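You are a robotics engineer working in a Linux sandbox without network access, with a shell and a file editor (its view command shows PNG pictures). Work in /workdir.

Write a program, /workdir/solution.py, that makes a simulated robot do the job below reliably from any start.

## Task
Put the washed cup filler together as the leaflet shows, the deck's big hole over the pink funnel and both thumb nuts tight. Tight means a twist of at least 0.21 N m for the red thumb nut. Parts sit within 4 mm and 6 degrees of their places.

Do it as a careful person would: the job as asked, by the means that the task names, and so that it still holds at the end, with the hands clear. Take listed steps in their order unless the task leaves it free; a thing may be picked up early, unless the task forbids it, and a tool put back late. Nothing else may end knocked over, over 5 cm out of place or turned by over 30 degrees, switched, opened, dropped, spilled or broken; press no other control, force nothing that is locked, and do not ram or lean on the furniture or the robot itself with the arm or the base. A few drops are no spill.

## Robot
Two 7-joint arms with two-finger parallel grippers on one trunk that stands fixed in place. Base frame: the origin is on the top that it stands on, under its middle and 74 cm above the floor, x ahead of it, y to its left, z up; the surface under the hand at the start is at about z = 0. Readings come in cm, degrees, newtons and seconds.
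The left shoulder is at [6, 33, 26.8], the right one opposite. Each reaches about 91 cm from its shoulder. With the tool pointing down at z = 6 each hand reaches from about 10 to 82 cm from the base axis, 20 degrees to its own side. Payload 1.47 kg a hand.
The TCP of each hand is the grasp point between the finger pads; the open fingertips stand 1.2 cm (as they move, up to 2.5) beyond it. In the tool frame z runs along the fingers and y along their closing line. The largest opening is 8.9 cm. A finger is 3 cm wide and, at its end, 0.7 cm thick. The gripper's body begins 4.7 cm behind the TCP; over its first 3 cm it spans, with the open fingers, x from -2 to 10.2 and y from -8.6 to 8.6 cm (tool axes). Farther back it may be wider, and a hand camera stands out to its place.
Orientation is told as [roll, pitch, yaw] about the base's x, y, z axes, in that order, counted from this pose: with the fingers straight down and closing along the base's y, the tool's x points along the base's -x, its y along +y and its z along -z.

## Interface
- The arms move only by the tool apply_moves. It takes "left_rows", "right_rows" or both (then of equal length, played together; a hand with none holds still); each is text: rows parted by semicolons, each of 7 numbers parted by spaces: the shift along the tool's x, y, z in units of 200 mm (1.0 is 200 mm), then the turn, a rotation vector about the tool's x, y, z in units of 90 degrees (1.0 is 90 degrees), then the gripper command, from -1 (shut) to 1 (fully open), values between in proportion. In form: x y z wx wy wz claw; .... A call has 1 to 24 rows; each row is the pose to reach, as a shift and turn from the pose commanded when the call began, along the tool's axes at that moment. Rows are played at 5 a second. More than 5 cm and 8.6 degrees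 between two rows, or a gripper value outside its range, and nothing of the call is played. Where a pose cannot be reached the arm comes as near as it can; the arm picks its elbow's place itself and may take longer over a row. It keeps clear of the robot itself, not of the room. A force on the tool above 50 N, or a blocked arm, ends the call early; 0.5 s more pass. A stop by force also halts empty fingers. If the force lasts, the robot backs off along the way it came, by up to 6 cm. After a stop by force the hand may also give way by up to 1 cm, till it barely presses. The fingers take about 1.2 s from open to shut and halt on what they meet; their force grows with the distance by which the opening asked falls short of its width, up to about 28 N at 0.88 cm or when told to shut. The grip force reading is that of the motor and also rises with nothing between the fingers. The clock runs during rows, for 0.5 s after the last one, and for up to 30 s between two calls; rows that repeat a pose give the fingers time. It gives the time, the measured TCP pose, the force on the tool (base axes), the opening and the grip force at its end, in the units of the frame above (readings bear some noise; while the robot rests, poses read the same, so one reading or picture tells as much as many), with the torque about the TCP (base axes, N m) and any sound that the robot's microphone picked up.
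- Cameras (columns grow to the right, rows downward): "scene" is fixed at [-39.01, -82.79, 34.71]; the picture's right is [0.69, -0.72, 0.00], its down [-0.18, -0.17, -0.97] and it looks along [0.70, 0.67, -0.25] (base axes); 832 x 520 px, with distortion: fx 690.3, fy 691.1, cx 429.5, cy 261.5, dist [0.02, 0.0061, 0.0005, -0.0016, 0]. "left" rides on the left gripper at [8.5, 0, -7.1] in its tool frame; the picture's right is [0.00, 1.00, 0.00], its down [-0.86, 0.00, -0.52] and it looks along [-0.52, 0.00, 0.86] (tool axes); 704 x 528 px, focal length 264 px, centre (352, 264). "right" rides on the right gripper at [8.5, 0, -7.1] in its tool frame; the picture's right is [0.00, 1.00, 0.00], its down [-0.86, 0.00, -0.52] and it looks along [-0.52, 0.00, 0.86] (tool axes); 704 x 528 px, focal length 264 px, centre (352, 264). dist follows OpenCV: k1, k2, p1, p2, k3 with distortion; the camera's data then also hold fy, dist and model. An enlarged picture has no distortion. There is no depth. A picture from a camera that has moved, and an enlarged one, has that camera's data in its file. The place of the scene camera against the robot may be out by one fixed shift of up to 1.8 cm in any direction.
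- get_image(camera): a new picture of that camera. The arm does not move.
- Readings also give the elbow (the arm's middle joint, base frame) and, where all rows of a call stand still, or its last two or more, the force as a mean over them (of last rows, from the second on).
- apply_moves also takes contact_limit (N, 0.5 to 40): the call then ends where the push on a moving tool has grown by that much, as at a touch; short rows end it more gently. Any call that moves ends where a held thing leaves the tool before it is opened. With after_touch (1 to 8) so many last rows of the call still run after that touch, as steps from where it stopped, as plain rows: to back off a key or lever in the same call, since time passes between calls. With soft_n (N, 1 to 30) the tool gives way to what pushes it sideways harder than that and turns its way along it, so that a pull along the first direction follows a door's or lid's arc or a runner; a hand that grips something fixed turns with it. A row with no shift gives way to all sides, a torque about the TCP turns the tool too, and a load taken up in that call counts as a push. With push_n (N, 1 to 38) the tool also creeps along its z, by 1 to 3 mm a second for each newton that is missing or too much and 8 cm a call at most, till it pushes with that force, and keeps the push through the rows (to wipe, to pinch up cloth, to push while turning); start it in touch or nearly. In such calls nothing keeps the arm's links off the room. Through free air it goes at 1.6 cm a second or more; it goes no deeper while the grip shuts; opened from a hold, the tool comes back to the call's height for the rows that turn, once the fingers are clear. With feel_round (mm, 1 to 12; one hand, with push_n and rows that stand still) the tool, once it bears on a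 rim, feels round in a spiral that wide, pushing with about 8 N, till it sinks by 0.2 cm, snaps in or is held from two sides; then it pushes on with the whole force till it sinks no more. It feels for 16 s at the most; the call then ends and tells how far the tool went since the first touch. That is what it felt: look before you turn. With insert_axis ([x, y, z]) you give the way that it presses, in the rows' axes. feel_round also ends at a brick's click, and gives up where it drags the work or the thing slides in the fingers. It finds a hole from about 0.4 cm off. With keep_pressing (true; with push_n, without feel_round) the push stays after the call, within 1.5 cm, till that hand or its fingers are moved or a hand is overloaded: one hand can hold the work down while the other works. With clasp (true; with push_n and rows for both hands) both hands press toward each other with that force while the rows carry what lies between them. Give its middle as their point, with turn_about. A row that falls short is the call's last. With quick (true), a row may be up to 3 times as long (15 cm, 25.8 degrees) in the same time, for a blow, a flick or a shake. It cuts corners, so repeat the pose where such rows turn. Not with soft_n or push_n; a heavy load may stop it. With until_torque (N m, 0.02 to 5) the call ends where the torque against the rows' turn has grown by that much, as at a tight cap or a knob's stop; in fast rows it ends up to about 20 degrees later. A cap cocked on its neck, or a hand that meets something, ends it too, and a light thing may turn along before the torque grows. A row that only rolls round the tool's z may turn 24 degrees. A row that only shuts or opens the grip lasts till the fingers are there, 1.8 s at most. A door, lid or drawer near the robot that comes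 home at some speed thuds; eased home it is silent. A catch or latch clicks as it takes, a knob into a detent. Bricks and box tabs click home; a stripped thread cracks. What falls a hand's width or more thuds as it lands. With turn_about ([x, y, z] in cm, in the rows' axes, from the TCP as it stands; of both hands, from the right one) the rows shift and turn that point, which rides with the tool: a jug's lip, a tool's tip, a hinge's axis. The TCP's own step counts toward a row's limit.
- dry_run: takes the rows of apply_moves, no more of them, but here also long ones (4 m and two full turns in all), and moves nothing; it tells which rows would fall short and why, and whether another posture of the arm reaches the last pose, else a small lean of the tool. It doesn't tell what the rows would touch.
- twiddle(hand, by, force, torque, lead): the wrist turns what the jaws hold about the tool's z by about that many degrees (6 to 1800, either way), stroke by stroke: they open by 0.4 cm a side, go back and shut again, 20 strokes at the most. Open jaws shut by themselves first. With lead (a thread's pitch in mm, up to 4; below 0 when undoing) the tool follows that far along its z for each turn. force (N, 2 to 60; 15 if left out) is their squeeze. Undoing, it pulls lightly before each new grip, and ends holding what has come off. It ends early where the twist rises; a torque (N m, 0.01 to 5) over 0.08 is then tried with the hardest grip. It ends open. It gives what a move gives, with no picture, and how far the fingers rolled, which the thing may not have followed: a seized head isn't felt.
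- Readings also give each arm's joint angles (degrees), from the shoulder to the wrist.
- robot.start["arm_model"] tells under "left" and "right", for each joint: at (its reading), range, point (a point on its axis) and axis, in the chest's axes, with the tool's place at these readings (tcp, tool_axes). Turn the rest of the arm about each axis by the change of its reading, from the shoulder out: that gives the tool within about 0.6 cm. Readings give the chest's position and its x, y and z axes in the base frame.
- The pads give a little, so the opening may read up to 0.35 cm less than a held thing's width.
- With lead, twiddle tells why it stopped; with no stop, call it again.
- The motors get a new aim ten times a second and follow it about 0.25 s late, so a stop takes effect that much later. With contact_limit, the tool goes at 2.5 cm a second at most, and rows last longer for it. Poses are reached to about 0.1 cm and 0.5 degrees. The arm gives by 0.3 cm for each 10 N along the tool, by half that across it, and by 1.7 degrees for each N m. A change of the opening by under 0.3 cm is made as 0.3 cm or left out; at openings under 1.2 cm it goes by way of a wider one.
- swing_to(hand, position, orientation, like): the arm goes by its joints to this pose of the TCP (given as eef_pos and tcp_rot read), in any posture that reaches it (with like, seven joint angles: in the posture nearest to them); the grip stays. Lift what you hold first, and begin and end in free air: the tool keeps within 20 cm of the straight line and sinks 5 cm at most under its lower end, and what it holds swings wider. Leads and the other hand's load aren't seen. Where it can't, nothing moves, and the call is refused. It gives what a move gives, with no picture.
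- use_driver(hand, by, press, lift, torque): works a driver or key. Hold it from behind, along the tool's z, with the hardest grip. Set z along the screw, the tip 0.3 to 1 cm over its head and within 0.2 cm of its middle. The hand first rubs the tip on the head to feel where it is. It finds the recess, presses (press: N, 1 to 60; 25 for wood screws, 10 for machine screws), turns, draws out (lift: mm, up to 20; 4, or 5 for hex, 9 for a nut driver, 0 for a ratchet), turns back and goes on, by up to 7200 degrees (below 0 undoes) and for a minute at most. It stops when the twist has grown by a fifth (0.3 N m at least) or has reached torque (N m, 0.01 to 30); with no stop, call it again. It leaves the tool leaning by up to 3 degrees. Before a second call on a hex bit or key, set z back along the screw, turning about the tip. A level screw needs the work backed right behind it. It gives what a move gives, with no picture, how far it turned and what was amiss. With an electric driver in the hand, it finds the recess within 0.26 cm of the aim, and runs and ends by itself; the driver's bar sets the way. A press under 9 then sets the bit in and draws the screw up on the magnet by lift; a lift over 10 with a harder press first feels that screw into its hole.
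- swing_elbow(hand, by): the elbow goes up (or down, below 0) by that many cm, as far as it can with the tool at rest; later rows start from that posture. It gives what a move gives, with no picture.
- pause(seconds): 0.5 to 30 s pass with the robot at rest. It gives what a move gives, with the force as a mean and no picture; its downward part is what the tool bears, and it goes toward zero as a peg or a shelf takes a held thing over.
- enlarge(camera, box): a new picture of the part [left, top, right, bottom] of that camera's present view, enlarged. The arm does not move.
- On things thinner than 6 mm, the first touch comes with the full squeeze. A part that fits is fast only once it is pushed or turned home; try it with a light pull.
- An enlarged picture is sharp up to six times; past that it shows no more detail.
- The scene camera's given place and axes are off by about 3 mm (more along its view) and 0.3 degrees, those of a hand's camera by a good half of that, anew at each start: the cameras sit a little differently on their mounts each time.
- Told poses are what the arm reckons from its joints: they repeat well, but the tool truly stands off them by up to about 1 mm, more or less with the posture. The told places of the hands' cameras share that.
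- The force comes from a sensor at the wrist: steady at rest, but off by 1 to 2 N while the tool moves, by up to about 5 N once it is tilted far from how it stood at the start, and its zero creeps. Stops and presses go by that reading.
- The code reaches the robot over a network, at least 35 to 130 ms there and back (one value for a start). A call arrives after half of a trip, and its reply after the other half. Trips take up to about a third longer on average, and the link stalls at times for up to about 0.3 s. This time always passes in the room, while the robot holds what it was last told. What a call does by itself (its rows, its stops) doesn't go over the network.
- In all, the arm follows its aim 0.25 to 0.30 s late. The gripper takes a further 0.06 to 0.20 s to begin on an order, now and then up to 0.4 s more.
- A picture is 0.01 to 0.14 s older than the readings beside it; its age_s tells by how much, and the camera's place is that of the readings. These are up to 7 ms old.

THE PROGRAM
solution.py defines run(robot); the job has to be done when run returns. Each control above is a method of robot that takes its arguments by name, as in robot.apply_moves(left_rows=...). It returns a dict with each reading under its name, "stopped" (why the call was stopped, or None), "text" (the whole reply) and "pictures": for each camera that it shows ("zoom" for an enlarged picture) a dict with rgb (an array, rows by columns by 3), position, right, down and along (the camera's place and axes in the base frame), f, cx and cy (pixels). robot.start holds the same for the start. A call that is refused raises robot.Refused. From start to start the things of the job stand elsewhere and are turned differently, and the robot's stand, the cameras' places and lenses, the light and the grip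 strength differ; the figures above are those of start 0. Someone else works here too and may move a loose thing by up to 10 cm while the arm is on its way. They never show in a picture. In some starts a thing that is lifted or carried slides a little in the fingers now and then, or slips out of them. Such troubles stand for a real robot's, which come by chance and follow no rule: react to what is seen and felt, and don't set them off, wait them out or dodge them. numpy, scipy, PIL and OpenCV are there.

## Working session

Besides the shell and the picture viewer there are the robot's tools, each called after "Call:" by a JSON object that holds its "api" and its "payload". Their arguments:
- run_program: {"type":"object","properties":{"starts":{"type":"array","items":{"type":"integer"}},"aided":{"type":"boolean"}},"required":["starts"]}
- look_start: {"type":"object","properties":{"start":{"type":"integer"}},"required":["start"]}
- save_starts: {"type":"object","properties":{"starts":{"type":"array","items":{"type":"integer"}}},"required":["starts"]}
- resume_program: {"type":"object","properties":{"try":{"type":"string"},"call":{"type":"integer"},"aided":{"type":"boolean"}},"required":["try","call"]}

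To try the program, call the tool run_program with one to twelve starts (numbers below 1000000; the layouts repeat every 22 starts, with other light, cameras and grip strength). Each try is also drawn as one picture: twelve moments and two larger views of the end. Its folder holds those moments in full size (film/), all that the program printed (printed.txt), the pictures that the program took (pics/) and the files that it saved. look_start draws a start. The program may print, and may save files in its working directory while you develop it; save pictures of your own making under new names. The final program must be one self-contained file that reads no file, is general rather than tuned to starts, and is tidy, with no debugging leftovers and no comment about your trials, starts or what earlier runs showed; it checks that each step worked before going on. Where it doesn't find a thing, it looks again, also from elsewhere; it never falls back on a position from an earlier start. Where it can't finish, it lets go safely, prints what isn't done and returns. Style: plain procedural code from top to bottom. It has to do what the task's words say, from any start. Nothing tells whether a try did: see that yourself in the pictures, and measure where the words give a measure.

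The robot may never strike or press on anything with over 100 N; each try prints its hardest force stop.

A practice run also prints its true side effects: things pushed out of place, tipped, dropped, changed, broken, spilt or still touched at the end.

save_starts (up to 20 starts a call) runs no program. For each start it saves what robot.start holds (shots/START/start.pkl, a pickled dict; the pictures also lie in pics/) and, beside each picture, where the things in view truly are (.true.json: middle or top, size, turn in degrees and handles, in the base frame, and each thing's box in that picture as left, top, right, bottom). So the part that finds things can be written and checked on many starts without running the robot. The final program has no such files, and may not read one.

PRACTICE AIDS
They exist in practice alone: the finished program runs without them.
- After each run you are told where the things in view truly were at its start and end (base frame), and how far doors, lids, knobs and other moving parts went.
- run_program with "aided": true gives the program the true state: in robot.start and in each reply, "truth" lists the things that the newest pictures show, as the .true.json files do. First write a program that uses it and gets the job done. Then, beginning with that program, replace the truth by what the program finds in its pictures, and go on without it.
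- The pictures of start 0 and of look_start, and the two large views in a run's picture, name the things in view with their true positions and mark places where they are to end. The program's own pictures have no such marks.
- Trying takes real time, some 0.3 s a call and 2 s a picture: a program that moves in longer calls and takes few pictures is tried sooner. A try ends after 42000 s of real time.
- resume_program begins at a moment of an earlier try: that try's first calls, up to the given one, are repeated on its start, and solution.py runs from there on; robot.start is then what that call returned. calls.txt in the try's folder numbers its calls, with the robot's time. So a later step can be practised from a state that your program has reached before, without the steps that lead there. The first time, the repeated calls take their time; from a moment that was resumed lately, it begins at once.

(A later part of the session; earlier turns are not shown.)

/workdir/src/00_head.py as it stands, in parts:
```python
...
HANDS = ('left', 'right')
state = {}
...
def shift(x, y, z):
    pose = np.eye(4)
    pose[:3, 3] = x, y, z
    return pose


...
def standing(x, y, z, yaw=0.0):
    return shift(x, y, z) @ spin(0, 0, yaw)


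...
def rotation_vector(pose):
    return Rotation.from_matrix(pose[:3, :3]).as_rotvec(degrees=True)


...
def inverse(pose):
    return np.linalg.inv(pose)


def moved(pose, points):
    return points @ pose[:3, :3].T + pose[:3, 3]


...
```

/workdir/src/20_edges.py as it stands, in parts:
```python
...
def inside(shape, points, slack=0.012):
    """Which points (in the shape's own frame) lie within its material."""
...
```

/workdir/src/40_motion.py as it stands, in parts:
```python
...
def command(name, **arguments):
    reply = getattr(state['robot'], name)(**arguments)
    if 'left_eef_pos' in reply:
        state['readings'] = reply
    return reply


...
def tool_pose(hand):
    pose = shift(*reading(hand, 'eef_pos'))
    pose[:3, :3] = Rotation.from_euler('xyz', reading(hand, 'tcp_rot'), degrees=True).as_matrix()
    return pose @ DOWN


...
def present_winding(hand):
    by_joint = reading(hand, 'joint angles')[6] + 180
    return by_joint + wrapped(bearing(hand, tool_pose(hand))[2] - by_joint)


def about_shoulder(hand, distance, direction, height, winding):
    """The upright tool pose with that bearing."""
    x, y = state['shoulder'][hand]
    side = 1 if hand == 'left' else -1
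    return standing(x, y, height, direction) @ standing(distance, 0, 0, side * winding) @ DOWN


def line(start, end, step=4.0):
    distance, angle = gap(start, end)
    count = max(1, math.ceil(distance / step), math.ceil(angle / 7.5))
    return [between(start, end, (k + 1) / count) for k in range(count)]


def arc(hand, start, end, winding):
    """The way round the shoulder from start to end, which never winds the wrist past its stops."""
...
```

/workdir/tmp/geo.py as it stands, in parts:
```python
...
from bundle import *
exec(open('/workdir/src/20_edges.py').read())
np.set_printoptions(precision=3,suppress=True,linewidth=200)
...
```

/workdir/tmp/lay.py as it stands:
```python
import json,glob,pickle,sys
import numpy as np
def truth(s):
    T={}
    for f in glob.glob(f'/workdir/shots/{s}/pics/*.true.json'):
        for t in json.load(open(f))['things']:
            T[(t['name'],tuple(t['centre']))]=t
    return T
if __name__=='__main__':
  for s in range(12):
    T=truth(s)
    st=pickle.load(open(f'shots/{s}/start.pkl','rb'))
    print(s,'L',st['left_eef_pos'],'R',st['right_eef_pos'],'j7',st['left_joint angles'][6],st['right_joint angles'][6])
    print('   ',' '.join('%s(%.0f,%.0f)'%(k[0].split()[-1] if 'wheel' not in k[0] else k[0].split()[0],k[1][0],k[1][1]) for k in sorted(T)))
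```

Call:
{"api": "run_program", "payload": {"starts": [0,3,6]}}

```text
start 0: the program ran to its end; ended at 41 s after 45 calls; force stops 0; side effects: none; picture: runs/010_start0/film.png
truly, at the start (base frame, cm): filler frame middle [29.4, -13.0, 9.9], turned -90.0 degrees; filler funnel middle [49.1, 25.9, 2.6], turned -72.0 degrees; filler leg middle [18.1, 25.9, 7.2], turned -107.0 degrees; filler leg middle [22.3, 24.6, 7.2], turned -107.0 degrees; filler leg middle [26.5, 23.3, 7.2], turned -107.0 degrees; filler deck middle [24.3, 8.5, 1.3], turned -50.0 degrees; cup wheel middle [43.0, 9.0, 1.1], turned -78.0 degrees; portion tube middle [17.3, -31.9, 1.4], turned -117.0 degrees; portion tube middle [20.1, -41.8, 1.4], turned -96.0 degrees; portion tube middle [24.5, -27.5, 1.4], turned -82.0 degrees; portion tube middle [25.7, -35.3, 1.4], turned -95.0 degrees; portion tube middle [27.7, -41.8, 1.4], turned -90.0 degrees; cover wheel middle [41.0, -32.6, 1.0], turned -65.0 degrees; hopper bridge middle [24.1, -51.3, 0.5], turned -72.0 degrees; filler hopper middle [44.1, -49.6, 4.9], turned -94.0 degrees; red thumb nut middle [38.3, 21.7, 0.8], turned 92.0 degrees
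truly, at the end (base frame, cm): filler frame middle [29.4, -13.0, 9.9], turned -90.0 degrees; filler funnel middle [49.1, 25.9, 2.6], turned -72.0 degrees; filler leg middle [18.1, 25.9, 7.2], turned -107.0 degrees; filler leg middle [22.3, 24.6, 7.2], turned -107.0 degrees; filler leg middle [26.5, 23.3, 7.2], turned -107.0 degrees; filler deck middle [24.3, 8.5, 1.3], turned -50.0 degrees; cup wheel middle [43.0, 9.0, 1.1], turned -78.0 degrees; portion tube middle [12.8, -24.7, 1.4], turned -109.0 degrees; portion tube middle [17.3, -31.9, 1.4], turned -117.0 degrees; portion tube middle [20.1, -41.8, 1.4], turned -96.0 degrees; portion tube middle [24.5, -27.5, 1.4], turned -82.0 degrees; portion tube middle [25.7, -35.3, 1.4], turned -95.0 degrees; portion tube middle [27.7, -41.8, 1.4], turned -90.0 degrees; cover wheel middle [41.0, -32.6, 1.0], turned -65.0 degrees; hopper bridge middle [24.1, -51.3, 0.5], turned -72.0 degrees; filler hopper middle [44.1, -49.6, 4.9], turned -94.0 degrees
None [0.05 0.14] [25.1, -31.1, -0.1, 113.7, -0.1, 97.3, -135.0] 45 [-3.58, 37.52, 54.61]
None [0.08 0.36] [2.1, -12.9, 14.8, 98.5, 3.5, 94.1, -12.8] 170 [4.3, 31.7, 56.49]
None [0.09 0.25] [-9.7, -20.4, -11.4, 105.0, -4.1, 94.9, -56.0] 120 [0.51, 33.09, 56.09]
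None [0.08 0.14] [69.3, -36.9, -26.5, 112.8, -15.7, 100.7, -115.3] 45 [3.31, -46.7, 53.11]
None [0.09 0.36] [41.8, -13.0, -18.2, 98.3, -4.1, 94.4, -6.5] 170 [5.79, -35.41, 56.5]
None [0.08 0.6 ] [32.4, -29.8, -39.4, 104.9, -18.2, 98.1, -40.9] 120 [-1.6, -41.7, 54.2]
None [0.09 0.42] [48.5, -27.6, -30.9, 127.3, -14.4, 77.6, -46.4] 120 [1.71, -42.0, 54.9]
  err [ 0.016 -0.041  0.08 ] [ 0.1 -0.4 -0.1] [-0.1, 0.0, 0.0]
  err [-0.054 -0.026  0.07 ] [ 0.1 -0.2  0. ] [-0.1, -0.1, -0.2]
  err [0.046 0.012 0.02 ] [ 0.1 -0.2  0. ] [-0.1, 0.1, -0.2]
  err [0.001 0.124 0.   ] [-0.1  0.2  0. ] [0.0, -0.2, -0.2]
None [0.09 0.41] [27.6, -3.1, -36.8, 116.1, -2.2, 66.8, 22.0] 200 [9.8, -34.61, 56.3]
  err [-0.059  0.06   0.02 ] [-0.2 -0.2  0.3] [0.0, 0.0, -0.3]
  err [-0.11   0.031  0.03 ] [-0.2 -0.2  0.1] [0.0, 0.1, -0.1]
  err [ 0.049  0.067 -0.08 ] [-0.3 -0.2  0.1] [-0.2, 0.1, -0.2]
  err [-0.017 -0.126  0.05 ] [0.1 0.4 0.1] [-0.1, 0.0, 0.0]
None [0.13 0.17] [37.2, -55.8, -34.1, 148.2, -27.8, 83.3, -50.0] 100 [-9.61, -48.49, 46.89]
  err [ 0.025 -0.121  0.05 ] [0.1 0.1 0.1] [-0.1, 0.0, -0.2]
  err [ 0.025 -0.121  0.07 ] [0.  0.  0.2] [-0.1, 0.1, -0.1]
  err [ 0.061  0.036 -0.05 ] [0.  0.  0.2] [0.1, -0.1, -0.2]
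  err [-0.017 -0.031 -0.02 ] [-0.   0.  -0.3] [0.0, -0.1, -0.1]

start 3: the program ran to its end; ended at 51 s after 46 calls; force stops 0; side effects: none; picture: runs/010_start3/film.png
truly, at the start (base frame, cm): filler frame middle [34.4, -18.0, 9.9], turned -90.0 degrees; filler funnel middle [53.3, 19.7, 2.6], turned -107.0 degrees; filler leg middle [20.0, 19.4, 7.2], turned -92.0 degrees; filler leg middle [24.4, 19.3, 7.2], turned -92.0 degrees; filler leg middle [28.8, 19.1, 7.2], turned -92.0 degrees; filler deck middle [20.4, 3.5, 1.3], turned -49.0 degrees; cup wheel middle [43.3, 2.4, 1.1], turned -76.0 degrees; portion tube middle [19.8, -26.8, 1.4], turned -91.0 degrees; portion tube middle [18.3, -39.0, 1.4], turned -128.0 degrees; portion tube middle [23.3, -46.0, 1.4], turned -105.0 degrees; portion tube middle [28.2, -31.0, 1.4], turned -103.0 degrees; portion tube middle [26.0, -37.8, 1.4], turned -93.0 degrees; portion tube middle [32.0, -49.1, 1.4], turned -92.0 degrees; cover wheel middle [46.0, -37.6, 1.0], turned -65.0 degrees; hopper bridge middle [19.0, -55.1, 0.5], turned -97.0 degrees; filler hopper middle [47.9, -55.2, 4.9], turned -81.0 degrees
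truly, at the end (base frame, cm): filler frame middle [34.4, -18.0, 9.9], turned -90.0 degrees; filler funnel middle [53.3, 19.7, 2.6], turned -107.0 degrees; filler leg middle [20.0, 19.4, 7.2], turned -92.0 degrees; filler leg middle [24.4, 19.3, 7.2], turned -92.0 degrees; filler leg middle [28.8, 19.1, 7.2], turned -92.0 degrees; filler deck middle [20.4, 3.5, 1.3], turned -49.0 degrees; cup wheel middle [43.3, 2.4, 1.1], turned -76.0 degrees; portion tube middle [19.8, -26.8, 1.4], turned -91.0 degrees; portion tube middle [18.3, -39.0, 1.4], turned -128.0 degrees; portion tube middle [23.3, -46.0, 1.4], turned -105.0 degrees; portion tube middle [28.2, -31.0, 1.4], turned -103.0 degrees; portion tube middle [26.0, -37.8, 1.4], turned -93.0 degrees; portion tube middle [32.0, -49.1, 1.4], turned -92.0 degrees; cover wheel middle [46.0, -37.6, 1.0], turned -65.0 degrees; hopper bridge middle [19.0, -55.1, 0.5], turned -97.0 degrees; filler hopper middle [47.9, -55.2, 4.9], turned -81.0 degrees
None [0.1 0.3] [3.3, -32.5, 13.8, 113.7, 7.2, 98.0, -143.8] 45 [-5.51, 32.41, 54.32]
None [0.11 0.41] [-26.6, -16.1, 37.5, 97.8, 10.1, 95.3, -19.2] 170 [3.7, 28.3, 56.09]
None [0.16 0.3 ] [-38.6, -20.3, 10.3, 105.2, 3.7, 94.7, -63.9] 120 [2.41, 28.99, 56.1]
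None [0.11 0.3 ] [8.2, -32.1, 10.6, 113.7, 5.7, 97.7, -142.2] 45 [-5.19, -33.61, 54.39]
None [0.05 0.54] [-20.5, -15.0, 32.9, 97.9, 8.4, 95.2, -17.5] 170 [3.91, -29.19, 56.2]
None [0.11 0.55] [-32.0, -20.6, 5.0, 105.7, 2.2, 94.5, -62.3] 120 [1.7, -29.79, 56.1]
None [0.18 0.49] [-16.1, -24.6, 21.6, 127.2, 8.7, 76.3, -68.2] 120 [-0.92, -29.0, 55.49]
  err [0.002 0.156 0.09 ] [ 0.2 -0.4  0.2] [-0.1, -0.2, -0.1]
  err [0.002 0.156 0.09 ] [ 0.2 -0.4  0.2] [-0.2, -0.1, -0.1]
  err [-0.043  0.002  0.02 ] [0.  0.  0.2] [-0.1, -0.1, -0.1]
  err [-0.053  0.005  0.03 ] [-0.   0.  -0.3] [0.0, -0.1, 0.0]
None [0.08 0.22] [-33.5, -2.9, 23.1, 116.4, 1.2, 66.2, 18.9] 200 [9.89, -33.09, 56.3]
  err [-0.026 -0.063  0.05 ] [ 0.   0.1 -0.2] [0.0, 0.1, 0.0]
  err [-0.026 -0.063  0.05 ] [ 0.   0.1 -0.2] [0.1, -0.2, 0.0]
  err [-0.057 -0.057 -0.04 ] [ 0.   0.1 -0.2] [-0.1, 0.1, 0.0]
  err [0.04  0.072 0.05 ] [-0.   0.1  0.3] [-0.1, 0.1, 0.0]
None [0.14 0.25] [-17.5, -44.6, 5.9, 150.2, 4.3, 74.1, -84.4] 100 [-9.9, -27.4, 51.31]
  err [0.048 0.03  0.13 ] [-0.2  0.1  0.1] [0.1, 0.0, 0.1]
  err [0.052 0.071 0.12 ] [-0.1 -0.   0.2] [0.2, 0.0, 0.1]
  err [-0.021 -0.072  0.03 ] [-0.1 -0.   0.2] [0.1, 0.0, 0.0]
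  err [-0.046 -0.052 -0.08 ] [-0.1  0.  -0.3] [-0.1, 0.1, 0.0]

start 6: the program ran to its end; ended at 48 s after 46 calls; force stops 0; side effects: none; picture: runs/010_start6/film.png
truly, at the start (base frame, cm): filler frame middle [29.4, -33.0, 9.9], turned -90.0 degrees; filler funnel middle [48.8, 4.6, 2.6], turned -70.0 degrees; filler leg middle [13.5, 7.1, 7.2], turned -110.0 degrees; filler leg middle [17.6, 5.6, 7.2], turned -110.0 degrees; filler leg middle [21.8, 4.1, 7.2], turned -110.0 degrees; filler deck middle [21.9, -11.6, 1.3], turned -46.0 degrees; cup wheel middle [43.0, -11.0, 1.1], turned -78.0 degrees; portion tube middle [12.2, -44.0, 1.4], turned -68.0 degrees; portion tube middle [20.6, -49.8, 1.4], turned -72.0 degrees; portion tube middle [14.2, -62.5, 1.4], turned -98.0 degrees; portion tube middle [27.2, -48.0, 1.4], turned -87.0 degrees; portion tube middle [27.7, -54.4, 1.4], turned -90.0 degrees; portion tube middle [26.7, -64.6, 1.4], turned -93.0 degrees; cover wheel middle [41.0, -52.6, 1.0], turned -65.0 degrees; hopper bridge middle [26.3, -71.6, 0.5], turned -94.0 degrees; filler hopper middle [42.4, -69.6, 4.9], turned -98.0 degrees
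truly, at the end (base frame, cm): filler frame middle [29.4, -33.0, 9.9], turned -90.0 degrees; filler funnel middle [48.8, 4.6, 2.6], turned -70.0 degrees; filler leg middle [13.5, 7.1, 7.2], turned -110.0 degrees; filler leg middle [17.6, 5.6, 7.2], turned -110.0 degrees; filler leg middle [21.8, 4.1, 7.2], turned -110.0 degrees; filler deck middle [21.9, -11.6, 1.3], turned -46.0 degrees; cup wheel middle [43.0, -11.0, 1.1], turned -78.0 degrees; portion tube middle [12.2, -44.0, 1.4], turned -68.0 degrees; portion tube middle [20.6, -49.8, 1.4], turned -72.0 degrees; portion tube middle [14.2, -62.5, 1.4], turned -98.0 degrees; portion tube middle [27.2, -48.0, 1.4], turned -87.0 degrees; portion tube middle [27.7, -54.4, 1.4], turned -90.0 degrees; portion tube middle [26.7, -64.6, 1.4], turned -93.0 degrees; cover wheel middle [41.0, -52.6, 1.0], turned -65.0 degrees; hopper bridge middle [26.3, -71.6, 0.5], turned -94.0 degrees; filler hopper middle [42.4, -69.6, 4.9], turned -98.0 degrees
None [0.07 0.22] [32.3, -31.3, -4.8, 113.8, -2.4, 97.2, -132.1] 45 [-2.89, 39.1, 54.5]
None [0.11 0.46] [9.1, -12.3, 9.2, 98.2, 1.9, 94.4, -11.6] 170 [4.68, 32.41, 56.51]
None [0.1  0.33] [-3.4, -21.0, -16.3, 105.2, -5.5, 94.9, -54.3] 120 [0.1, 34.09, 55.99]
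None [0.06 0.46] [5.2, -32.4, 12.6, 113.7, 6.7, 97.6, -143.2] 45 [-5.39, -32.89, 54.3]
None [0.12 0.37] [-25.2, -16.1, 36.5, 98.2, 9.6, 95.1, -18.8] 170 [3.59, -28.4, 56.1]
None [0.08 0.46] [-35.7, -20.4, 7.8, 105.4, 3.1, 94.7, -63.3] 120 [2.08, -29.31, 56.11]
None [0.07 0.24] [-18.9, -25.5, 23.8, 127.4, 10.1, 76.5, -69.7] 120 [-1.1, -28.3, 55.31]
  err [0.049 0.021 0.04 ] [ 0.1 -0.2 -0.1] [0.1, 0.0, 0.1]
  err [0.03  0.028 0.04 ] [ 0.  -0.1  0. ] [-0.1, 0.1, 0.2]
  err [0.03  0.028 0.03 ] [ 0.  -0.1  0. ] [0.1, 0.0, -0.1]
  err [-0.056 -0.004  0.02 ] [ 0.  -0.1  0. ] [0.0, -0.1, 0.1]
None [0.09 0.22] [-36.9, -2.9, 26.3, 116.3, 1.4, 66.5, 19.0] 200 [9.99, -33.12, 56.28]
  err [-0.036  0.081  0.02 ] [ 0.  -0.1  0.2] [0.1, 0.3, 0.0]
  err [-0.068  0.065 -0.01 ] [ 0.  -0.1  0.1] [0.1, 0.1, 0.0]
  err [-0.013 -0.059  0.01 ] [ 0.  -0.1  0.1] [0.0, 0.5, -0.1]
  err [ 0.071 -0.015  0.01 ] [ 0.  -0.1  0.1] [0.2, 0.2, 0.1]
None [0.12 0.14] [-19.6, -44.8, 7.7, 149.9, 5.7, 74.7, -85.8] 100 [-9.7, -26.6, 51.29]
  err [ 0.067 -0.094  0.04 ] [ 0.   0.1 -0.1] [-0.1, 0.1, -0.2]
  err [ 0.071 -0.053  0.02 ] [0.1 0.1 0.1] [0.0, 0.2, 0.0]
  err [0.035 0.024 0.02 ] [0.2 0.1 0.1] [-0.1, 0.2, 0.0]
  err [-0.042 -0.011  0.   ] [-0.3 -0.2  0.1] [-0.5, 0.4, 0.0]
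```

```bash
cd /workdir && cat > tmp/main.py <<'E'
def run(robot):
    state.update(robot=robot,readings=robot.start,opening={h:8.9 for h in HANDS},shoulder={h:np.array(robot.start['arm_model'][h]['point'][0][:2]) for h in HANDS})
    hand='right'
    aim=[tool_pose(hand)]
    def send(poses,**k):
        while poses:
            back=inverse(aim[0]); P=poses[:24]
            rows=[[*(back @ pose)[:3, 3] / 20, *rotation_vector(back @ pose) / 90, 1] for pose in P]
            r=command('apply_moves',right_rows='; '.join(' '.join('%.6f' % value for value in row) for row in rows),**k)
            aim[0]=P[-1]; poses=poses[24:]
    def err(t):
        d=inverse(aim[0])@tool_pose(hand); print('  %-10s'%t,d[:3,3].round(3),rotation_vector(d).round(2), round(state['readings']['time'],1))
    np.set_printoptions(suppress=True,precision=3)
    for goal in (about_shoulder(hand,36,10,32,120),about_shoulder(hand,46,-10,27,200),about_shoulder(hand,26,-10,27,100)):
        send(arc(hand,aim[0],goal,present_winding(hand))); err('long')
        send([goal]); err('hold1')
        send([goal]*5); err('hold5')
        for k in range(3):
            send([aim[0]@shift(0.05,0,0)]); err('x+.05')
        for k in range(3):
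            send([aim[0]@shift(-0.05,0,0)]); err('x-.05')
        for k in range(3):
            send([aim[0]@shift(0,0,0.1*(j+1)) for j in range(10)]); err('down slow')
        send(line(aim[0],goal,1)); err('up')
        send([aim[0]@shift(0,0,0.3*(j+1)) for j in range(10)],contact_limit=5); err('down guard')
        print()
E
cat src/00_head.py src/40_motion.py tmp/main.py > solution.py
```

```text
(no output)
```

Call:
{"api": "run_program", "payload": {"starts": [0]}}

```text
start 0: the program ran to its end; ended at 69 s after 42 calls; force stops 0; side effects: none; picture: runs/011_start0/film.png
truly, at the start (base frame, cm): filler frame middle [29.4, -13.0, 9.9], turned -90.0 degrees; filler funnel middle [49.1, 25.9, 2.6], turned -72.0 degrees; filler leg middle [18.1, 25.9, 7.2], turned -107.0 degrees; filler leg middle [22.3, 24.6, 7.2], turned -107.0 degrees; filler leg middle [26.5, 23.3, 7.2], turned -107.0 degrees; filler deck middle [24.3, 8.5, 1.3], turned -50.0 degrees; cup wheel middle [43.0, 9.0, 1.1], turned -78.0 degrees; portion tube middle [17.3, -31.9, 1.4], turned -117.0 degrees; portion tube middle [20.1, -41.8, 1.4], turned -96.0 degrees; portion tube middle [24.5, -27.5, 1.4], turned -82.0 degrees; portion tube middle [25.7, -35.3, 1.4], turned -95.0 degrees; portion tube middle [27.7, -41.8, 1.4], turned -90.0 degrees; cover wheel middle [41.0, -32.6, 1.0], turned -65.0 degrees; hopper bridge middle [24.1, -51.3, 0.5], turned -72.0 degrees; filler hopper middle [44.1, -49.6, 4.9], turned -94.0 degrees; red thumb nut middle [38.3, 21.7, 0.8], turned 92.0 degrees
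truly, at the end (base frame, cm): filler frame middle [29.4, -13.0, 9.9], turned -90.0 degrees; filler funnel middle [49.1, 25.9, 2.6], turned -72.0 degrees; filler leg middle [18.1, 25.9, 7.2], turned -107.0 degrees; filler leg middle [22.3, 24.6, 7.2], turned -107.0 degrees; filler leg middle [26.5, 23.3, 7.2], turned -107.0 degrees; filler deck middle [24.3, 8.5, 1.3], turned -50.0 degrees; cup wheel middle [43.0, 9.0, 1.1], turned -78.0 degrees; portion tube middle [12.8, -24.7, 1.4], turned -109.0 degrees; portion tube middle [17.3, -31.9, 1.4], turned -117.0 degrees; portion tube middle [20.1, -41.8, 1.4], turned -96.0 degrees; portion tube middle [24.5, -27.5, 1.4], turned -82.0 degrees; portion tube middle [25.7, -35.3, 1.4], turned -95.0 degrees; portion tube middle [27.7, -41.8, 1.4], turned -90.0 degrees; cover wheel middle [41.0, -32.6, 1.0], turned -65.0 degrees; hopper bridge middle [24.1, -51.3, 0.5], turned -72.0 degrees; filler hopper middle [44.1, -49.6, 4.9], turned -94.0 degrees
  long       [ 0.028 -0.035  0.   ] [ 0.1  0.2 -0.1] 3.6
  hold1      [ 0.    -0.025  0.04 ] [0.1 0.1 0.1] 4.5
  hold5      [ 0.    -0.025  0.04 ] [0.1 0.1 0.1] 6.1
  x+.05      [-0.05  -0.025  0.04 ] [0.1 0.1 0.1] 7.0
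  x+.05      [-0.003  0.036  0.05 ] [0.1 0.1 0.1] 7.8
  x+.05      [-0.005 -0.035  0.04 ] [0.1 0.1 0.1] 8.6
  x-.05      [ 0.045 -0.035  0.04 ] [0.1 0.1 0.1] 9.5
  x-.05      [0.044 0.058 0.05 ] [0.1 0.1 0.1] 10.3
  x-.05      [0.001 0.007 0.03 ] [0.1 0.1 0.1] 11.2
  down slow  [ 0.011  0.004 -0.06 ] [0.1 0.1 0.1] 13.8
  down slow  [0.049 0.021 0.01 ] [0.1 0.1 0.1] 16.4
  down slow  [-0.012  0.001 -0.02 ] [0.1 0.1 0.1] 19.1
  up         [-0.011  0.033  0.01 ] [ 0.1  0.1 -0. ] 20.4
  down guard [-0.012  0.001  0.01 ] [0.1 0.1 0.1] 23.1

  long       [-0.025  0.04  -0.03 ] [-0.1  0.1  0.1] 26.5
  hold1      [-0.053  0.01  -0.   ] [-0.1  0.1  0. ] 27.4
  hold5      [-0.053  0.01  -0.   ] [-0.1  0.1  0. ] 29.0
  x+.05      [ 0.006  0.039 -0.01 ] [-0.2  0.1  0. ] 29.9
  x+.05      [-0.064  0.005 -0.   ] [-0.1  0.1  0. ] 30.8
  x+.05      [-0.013  0.039 -0.01 ] [-0.2  0.1  0. ] 31.6
  x-.05      [ 0.027  0.022 -0.01 ] [-0.1  0.1  0. ] 32.5
  x-.05      [-0.023  0.01  -0.02 ] [-0.1  0.1 -0.1] 33.3
  x-.05      [ 0.032  0.018 -0.02 ] [-0.1  0.1  0. ] 34.1
  down slow  [-0.014 -0.001 -0.06 ] [-0.1  0.1  0. ] 36.8
  down slow  [-0.044 -0.053  0.02 ] [-0.2  0.1  0. ] 39.4
  down slow  [-0.001 -0.02   0.01 ] [-0.2  0.1  0. ] 42.2
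  up         [-0.057 -0.057 -0.01 ] [-0.1  0.2 -0.1] 43.4
  down guard [-0.019 -0.01   0.01 ] [-0.2  0.1  0. ] 46.1

  long       [-0.008 -0.066  0.06 ] [-0.2 -0.1 -0.2] 49.4
  hold1      [-0.02  -0.041  0.05 ] [-0.1  0.  -0. ] 50.2
  hold5      [-0.02  -0.041  0.05 ] [-0.1  0.  -0. ] 51.8
  x+.05      [ 0.025 -0.012  0.04 ] [-0.1  0.  -0. ] 52.7
  x+.05      [-0.034 -0.008  0.03 ] [-0.1  0.  -0. ] 53.5
  x+.05      [ 0.054 -0.037  0.03 ] [-0.1  0.  -0. ] 54.4
  x-.05      [-0.027  0.011  0.06 ] [-0.1  0.  -0. ] 55.2
  x-.05      [0.032 0.007 0.06 ] [-0.1  0.  -0. ] 56.1
  x-.05      [0.082 0.007 0.06 ] [-0.1  0.  -0. ] 56.9
  down slow  [ 0.028 -0.026  0.08 ] [-0.1 -0.1 -0. ] 59.6
  down slow  [-0.006  0.029 -0.05 ] [-0.1  0.  -0. ] 62.2
  down slow  [0.02  0.041 0.   ] [-0.1  0.  -0. ] 64.9
  up         [ 0.022 -0.013  0.03 ] [-0.1 -0.1 -0.1] 66.1
  down guard [ 0.002 -0.038  0.03 ] [-0.1 -0.1 -0. ] 68.8
```

```bash
cd /workdir && cat > tmp/load.py <<'E'
import json,glob,cv2,numpy as np
def pic(f):
    d=json.load(open(f[:-4]+'.json')); d={k:(np.array(v) if isinstance(v,list) else v) for k,v in d.items()}
    d['rgb']=cv2.imread(f)[...,::-1].copy(); return d
def stitched(run):
    F=sorted(glob.glob(f'/workdir/runs/{run}/pics/*_zoom.png')); out=[]
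    for i in range(0,len(F)-3,4):
        P=[pic(f) for f in F[i:i+4]]
        out.append(dict(P[0],rgb=np.vstack([np.hstack([P[0]['rgb'],P[1]['rgb']]),np.hstack([P[2]['rgb'],P[3]['rgb']])])))
    return out
E
python3 - <<'E'
import sys; sys.path.insert(0,'/workdir/tmp')
from load import *
S=stitched('010_start0'); print([(s['f'],s['cx'],s['cy']) for s in S])
M=np.vstack([np.hstack([s['rgb'] for s in S[i:i+3]]) for i in (0,3)])
cv2.imwrite('/workdir/tmp/m1.png',cv2.resize(M[...,::-1],None,fx=.46,fy=.46,interpolation=cv2.INTER_AREA))
E
```

```text
[(526.9, 704.0, 528.0), (526.9, 704.0, 528.0), (526.9, 704.0, 528.0), (526.9, 704.0, 528.0), (526.9, 704.0, 528.0), (526.9, 704.0, 528.0)]
```

View /workdir/tmp/m1.png

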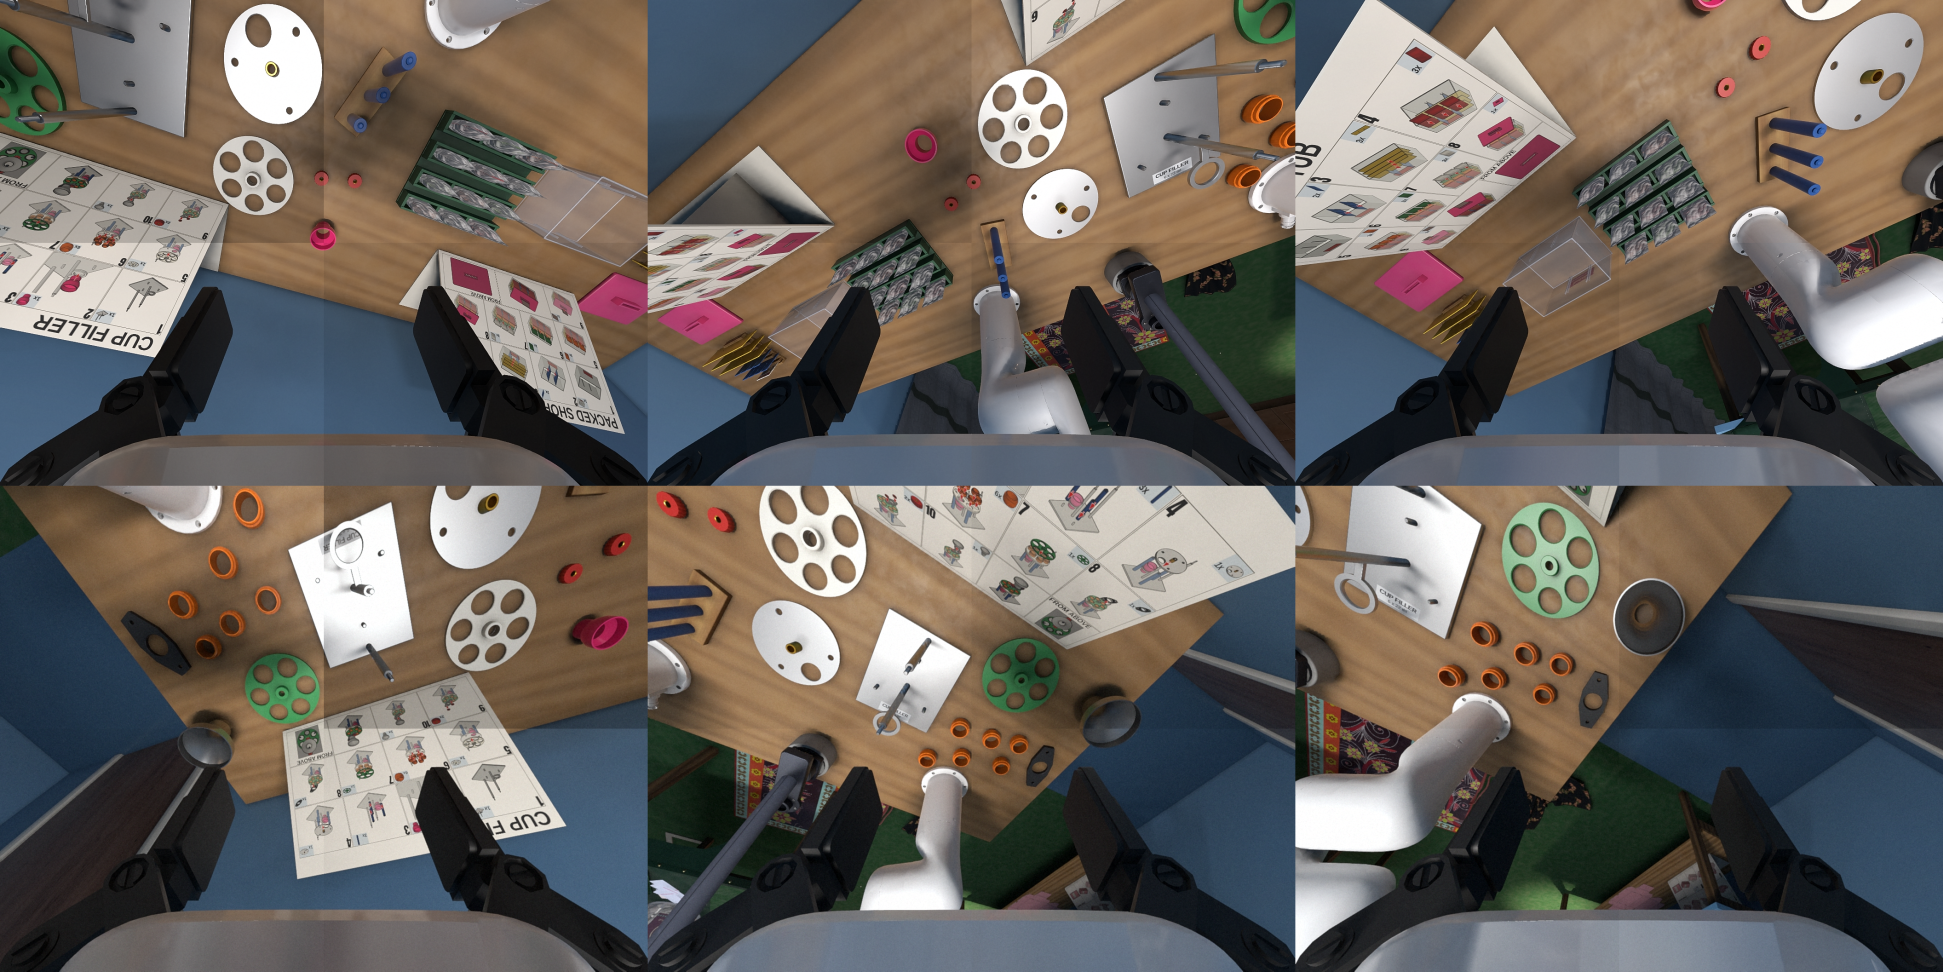

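```bash
cd /workdir && cat > src/10_shapes.py <<'E'
# ---------------------------------------------------------------- the parts

def profile(*corners):
    """Radius against height, from the bottom up."""
    corners = np.array(corners, float)
    corners[:, 1] += np.arange(len(corners)) * 1e-6
    return corners


def round_piece(x, y, *corners):
    return x, y, profile(*corners)


def on_circle(radius, count):
    return [(radius * math.cos(a), radius * math.sin(a)) for a in np.arange(count) * 2 * np.pi / count]


def shape(solids=(), holes=(), slabs=(), spacing=0.25):
    return dict(solids=list(solids), holes=list(holes), slabs=list(slabs), spacing=spacing)


RING, RODS = (-5.2, 0.0), [(0.0, 0.0), (10.4, 0.0)]
PINS, CUPS = on_circle(6.2, 3), on_circle(5.2, 6)
PLATE = np.array([(-8.8, -8.5), (12.0, -8.5), (12.0, 8.5), (-8.8, 8.5)])
BRIDGE = np.array([(-6.6, -1.3), (-1.8, -2.8), (1.8, -2.8), (6.6, -1.3),
                   (6.6, 1.3), (1.8, 2.8), (-1.8, 2.8), (-6.6, 1.3)])

SHAPES = {
    'frame': shape(
        [round_piece(*rod, (0.6, 1), (0.6, 17.47), (0.29, 17.5), (0.29, 19.63)) for rod in RODS]
        + [round_piece(*pin, (0.39, 1), (0.39, 2.6), (0.21, 2.8)) for pin in PINS]
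        + [round_piece(*RING, (2.56, 8.85), (2.56, 9.4))],
        [round_piece(*RING, (1.78, 8.85), (1.87, 9.4))],
        [(PLATE, profile((0, 0), (0.14, 1)))], spacing=0.4),
    'funnel': shape(
        [round_piece(0, 0, (1.65, 0), (1.65, 2.4), (2.2, 2.4), (2.7, 3.6), (2.7, 5.2))],
        [round_piece(0, 0, (1.51, 0), (1.51, 2.58), (2.49, 3.6), (2.49, 5.2))], spacing=0.35),
    'leg': shape([round_piece(0, 0, (0.9, 0), (0.9, 11.45), (0.4, 11.45), (0.28, 12))], spacing=0.2),
    'deck': shape(
        [round_piece(0, 0, (7.9, 0), (7.9, 0.6), (0.97, 0.6), (0.97, 2.5), (0.88, 2.6))],
        [round_piece(0, 0, (0.65, 0), (0.65, 2.6)), round_piece(*RING, (1.89, 0), (1.97, 0.6))]
        + [round_piece(*pin, (0.5, 0), (0.58, 0.6)) for pin in PINS], spacing=0.4),
    'cup wheel': shape(
        [round_piece(0, 0, (7.9, 0), (7.9, 0.8), (1.5, 0.8), (1.5, 2.02), (1.4, 2.12))],
        [round_piece(0, 0, (1.03, 0), (1.03, 2.12))]
        + [round_piece(*cup, (1.97, 0), (1.97, 0.68), (2.06, 0.8)) for cup in CUPS], spacing=0.5),
    'tube': shape(
        [round_piece(0, 0, (1.78, 0), (1.9, 0.17), (1.9, 0.75), (2.15, 0.75), (2.15, 2.15), (1.9, 2.15),
                     (1.9, 2.73), (1.78, 2.9))],
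        [round_piece(0, 0, (1.64, 0), (1.64, 2.9))], spacing=0.35),
    'cover wheel': shape(
        [round_piece(0, 0, (7.9, 0), (7.9, 0.8), (1.4, 0.8), (1.4, 1.9), (1.3, 2))],
        [round_piece(0, 0, (0.66, 0), (0.66, 2))]
        + [round_piece(*cup, (2.02, 0.12), (2.02, 0.65), (2.16, 0.8)) for cup in CUPS], spacing=0.5),
    'bridge': shape(
        holes=[round_piece(0, 0, (2.03, 0), (2.1, 1))] + [round_piece(x, 0, (0.365, 0), (0.44, 1)) for x in (-5.2, 5.2)],
        slabs=[(BRIDGE, profile((0, 0), (0, 1)))]),
    'nut': shape([round_piece(0, 0, (1.38, 0), (1.38, 1.46))], [round_piece(0, 0, (0.33, 0), (0.42, 1.46))],
                 spacing=0.15),
    'hopper': shape(
        [round_piece(0, 0, (1.95, 0), (1.95, 2.2), (2.57, 2.2), (2.57, 5.25), (5.3, 8.22), (5.3, 9.8))],
        [round_piece(0, 0, (1.77, 0), (1.77, 4.85), (5.08, 8.25), (5.08, 9.8))], spacing=0.5),
}


E
python3 - <<'E'
import re
s=open('/workdir/src/20_edges.py').read()
s=s.replace("[(2.02, 0.12)","[(2.02, 0.12)")
open('/workdir/src/20_edges.py','w').write(s.rstrip('\n')+'\n\n\n')
E
sed -i 's/(2.02, 0.12), (2.02, 0.65)/(2.05, 0), (2.02, 0.65)/' src/10_shapes.py
cat > tmp/col.py <<'E'
import sys; sys.path.insert(0,'/workdir/tmp')
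for f in ('00_head','10_shapes','20_edges'): exec(open(f'/workdir/src/{f}.py').read())
from load import *
NAMES={'filler frame':'frame','filler funnel':'funnel','filler leg':'leg','filler deck':'deck','cup wheel':'cup wheel','portion tube':'tube','cover wheel':'cover wheel','hopper bridge':'bridge','filler hopper':'hopper','red thumb nut':'nut'}
rng=np.random.default_rng(0)
skin={}
for k,s in SHAPES.items():
    P=rng.uniform([-9,-9,0],[12,9,12],(400000,3)); skin[k]=P[inside(s,P,.08)][:300]
def true_pose(t):
    k=NAMES[t['name']]; p=standing(*t['centre'][:2],t['foot_top_z'][0],t['yaw']+90)
    return k,(p@shift(-1.6,0,0) if k=='frame' else p)
if __name__=='__main__':
  out={}
  for f in sorted(glob.glob('/workdir/shots/*/pics/000_[lr]*.png')):
    p=pic(f); hsv=cv2.cvtColor(cv2.GaussianBlur(p['rgb'],(0,0),.8).astype(np.float32)/255,cv2.COLOR_RGB2HSV)
    T=json.load(open(f[:-4]+'.true.json'))['things']
    def samp(P):
        d=P-p['position']; z=d@p['along']; u=(p['cx']+p['f']*(d@p['right'])/z).astype(int); v=(p['cy']+p['f']*(d@p['down'])/z).astype(int)
        ok=(u>=0)&(u<704)&(v>=0)&(v<300)
        if ok.mean()<.9: return None
        h=hsv[v[ok],u[ok]].copy(); h[:,0]=(h[:,0]+90)%360-90
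        return np.median(h,0)
    for t in T:
        if 'box' not in t: continue
        k,pose=true_pose(t); m=samp(moved(pose,skin[k]))
        if m is not None: out.setdefault(k,[]).append(m)
    top=hsv[:250].reshape(-1,3); w=top[(top[:,0]>10)&(top[:,0]<50)&(top[:,1]>.2)&(top[:,1]<.75)]
    out.setdefault('table',[]).append(np.median(w,0))
  np.set_printoptions(precision=2,suppress=True,linewidth=200)
  for k,v in out.items(): print('%-12s'%k,len(v),*[np.percentile(np.array(v)[:,i],[0,5,50,95,100]) for i in range(3)])
E
```

```text
(no output)
```

Call:
{"api": "save_starts", "payload": {"starts": [22,23,24,25,26,27,28,29,30,31,32,33,44,45,46,47,48,49,50,51]}}

```text
shots/22: start.pkl, pics/000_scene.true.json, pics/000_right.true.json, pics/000_left.true.json
shots/23: start.pkl, pics/000_scene.true.json, pics/000_right.true.json, pics/000_left.true.json
shots/24: start.pkl, pics/000_scene.true.json, pics/000_right.true.json, pics/000_left.true.json
shots/25: start.pkl, pics/000_scene.true.json, pics/000_right.true.json, pics/000_left.true.json
shots/26: start.pkl, pics/000_scene.true.json, pics/000_right.true.json, pics/000_left.true.json
shots/27: start.pkl, pics/000_scene.true.json, pics/000_right.true.json, pics/000_left.true.json
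shots/28: start.pkl, pics/000_scene.true.json, pics/000_right.true.json, pics/000_left.true.json
shots/29: start.pkl, pics/000_scene.true.json, pics/000_right.true.json, pics/000_left.true.json
shots/30: start.pkl, pics/000_scene.true.json, pics/000_right.true.json, pics/000_left.true.json
shots/31: start.pkl, pics/000_scene.true.json, pics/000_right.true.json, pics/000_left.true.json
shots/32: start.pkl, pics/000_scene.true.json, pics/000_right.true.json, pics/000_left.true.json
shots/33: start.pkl, pics/000_scene.true.json, pics/000_right.true.json, pics/000_left.true.json
shots/44: start.pkl, pics/000_scene.true.json, pics/000_right.true.json, pics/000_left.true.json
shots/45: start.pkl, pics/000_scene.true.json, pics/000_right.true.json, pics/000_left.true.json
shots/46: start.pkl, pics/000_scene.true.json, pics/000_right.true.json, pics/000_left.true.json
shots/47: start.pkl, pics/000_scene.true.json, pics/000_right.true.json, pics/000_left.true.json
shots/48: start.pkl, pics/000_scene.true.json, pics/000_right.true.json, pics/000_left.true.json
shots/49: start.pkl, pics/000_scene.true.json, pics/000_right.true.json, pics/000_left.true.json
shots/50: start.pkl, pics/000_scene.true.json, pics/000_right.true.json, pics/000_left.true.json
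shots/51: start.pkl, pics/000_scene.true.json, pics/000_right.true.json, pics/000_left.true.json
```

```bash
cd /workdir && python3 tmp/col.py; python3 - <<'E'
import sys; sys.path.insert(0,'/workdir/tmp')
from lay import *
for s in (0,22,44,6,28,50):
    T=truth(s); print(s,' '.join('%s(%.0f,%.0f)'%(k[0].split()[-1] if 'wheel' not in k[0] else k[0].split()[0],k[1][0],k[1][1]) for k in sorted(T)))
E
```

```text
frame        15 [ 15.79  18.74  35.65 215.4  228.  ] [0.   0.01 0.04 0.12 0.12] [0.44 0.47 0.72 0.97 1.  ]
funnel       33 [-20.87 -19.85 -16.55 -12.99  -8.92] [0.74 0.75 0.77 0.81 0.84] [0.38 0.45 0.59 0.7  0.71]
leg          12 [221.67 221.75 223.12 228.86 230.53] [0.25 0.33 0.5  0.54 0.54] [0.21 0.21 0.24 0.26 0.26]
cup wheel    38 [ 12.    26.5   41.74 121.8  198.  ] [0.02 0.03 0.07 0.16 0.16] [0.42 0.52 0.69 0.95 0.98]
tube         114 [17.65 19.23 21.22 24.06 25.58] [0.36 0.55 0.81 0.9  0.93] [0.22 0.37 0.53 0.73 0.82]
cover wheel  38 [105.65 115.73 129.7  136.6  138.28] [0.24 0.28 0.5  0.55 0.57] [0.36 0.4  0.53 0.65 0.66]
nut          8 [1.47 1.55 2.88 3.96 4.06] [0.65 0.65 0.67 0.72 0.72] [0.52 0.52 0.56 0.74 0.76]
table        64 [25.71 27.3  30.   32.8  34.84] [0.38 0.4  0.45 0.51 0.53] [0.37 0.43 0.51 0.63 0.68]
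hopper       16 [ 20.    23.    30.94 135.   180.  ] [0.11 0.12 0.19 0.35 0.38] [0.11 0.11 0.16 0.25 0.27]
bridge       18 [  0.     0.    32.14 182.57 197.14] [0.02 0.02 0.05 0.11 0.12] [0.07 0.08 0.31 0.49 0.5 ]
deck         3 [ 30.    45.6  186.   204.23 206.25] [0.07 0.07 0.07 0.1  0.1 ] [0.51 0.52 0.62 0.87 0.9 ]
0 cover(41,-33) cup(43,9) deck(24,8) frame(29,-13) funnel(49,26) hopper(44,-50) leg(18,26) leg(22,25) leg(26,23) bridge(24,-51) tube(17,-32) tube(20,-42) tube(24,-28) tube(26,-35) tube(28,-42) nut(38,22)
22 cover(41,-33) cup(43,9) deck(24,8) frame(29,-13) funnel(49,26) hopper(44,-50) leg(18,26) leg(22,25) leg(26,23) bridge(24,-51) tube(13,-25) tube(17,-32) tube(20,-42) tube(24,-28) tube(26,-35) tube(28,-42)
44 cover(41,-33) cup(43,9) deck(24,8) frame(29,-13) funnel(49,26) hopper(44,-50) leg(18,26) leg(22,25) leg(26,23) bridge(24,-51) tube(13,-25) tube(17,-32) tube(20,-42) tube(24,-28) tube(26,-35) tube(28,-42)
6 cover(41,-53) cup(43,-11) deck(22,-12) frame(29,-33) funnel(49,5) hopper(42,-70) leg(14,7) leg(18,6) leg(22,4) bridge(26,-72) tube(12,-44) tube(14,-62) tube(21,-50) tube(27,-65) tube(27,-48) tube(28,-54)
28 cover(41,-53) cup(43,-11) deck(22,-12) frame(29,-33) funnel(49,5) hopper(42,-70) leg(14,7) leg(18,6) leg(22,4) bridge(26,-72) tube(12,-44) tube(14,-62) tube(21,-50) tube(27,-65) tube(27,-48) tube(28,-54)
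50 cover(41,-53) cup(43,-11) deck(22,-12) frame(29,-33) funnel(49,5) hopper(42,-70) leg(14,7) leg(18,6) leg(22,4) bridge(26,-72) tube(12,-44) tube(14,-62) tube(21,-50) tube(27,-65) tube(27,-48) tube(28,-54)
```

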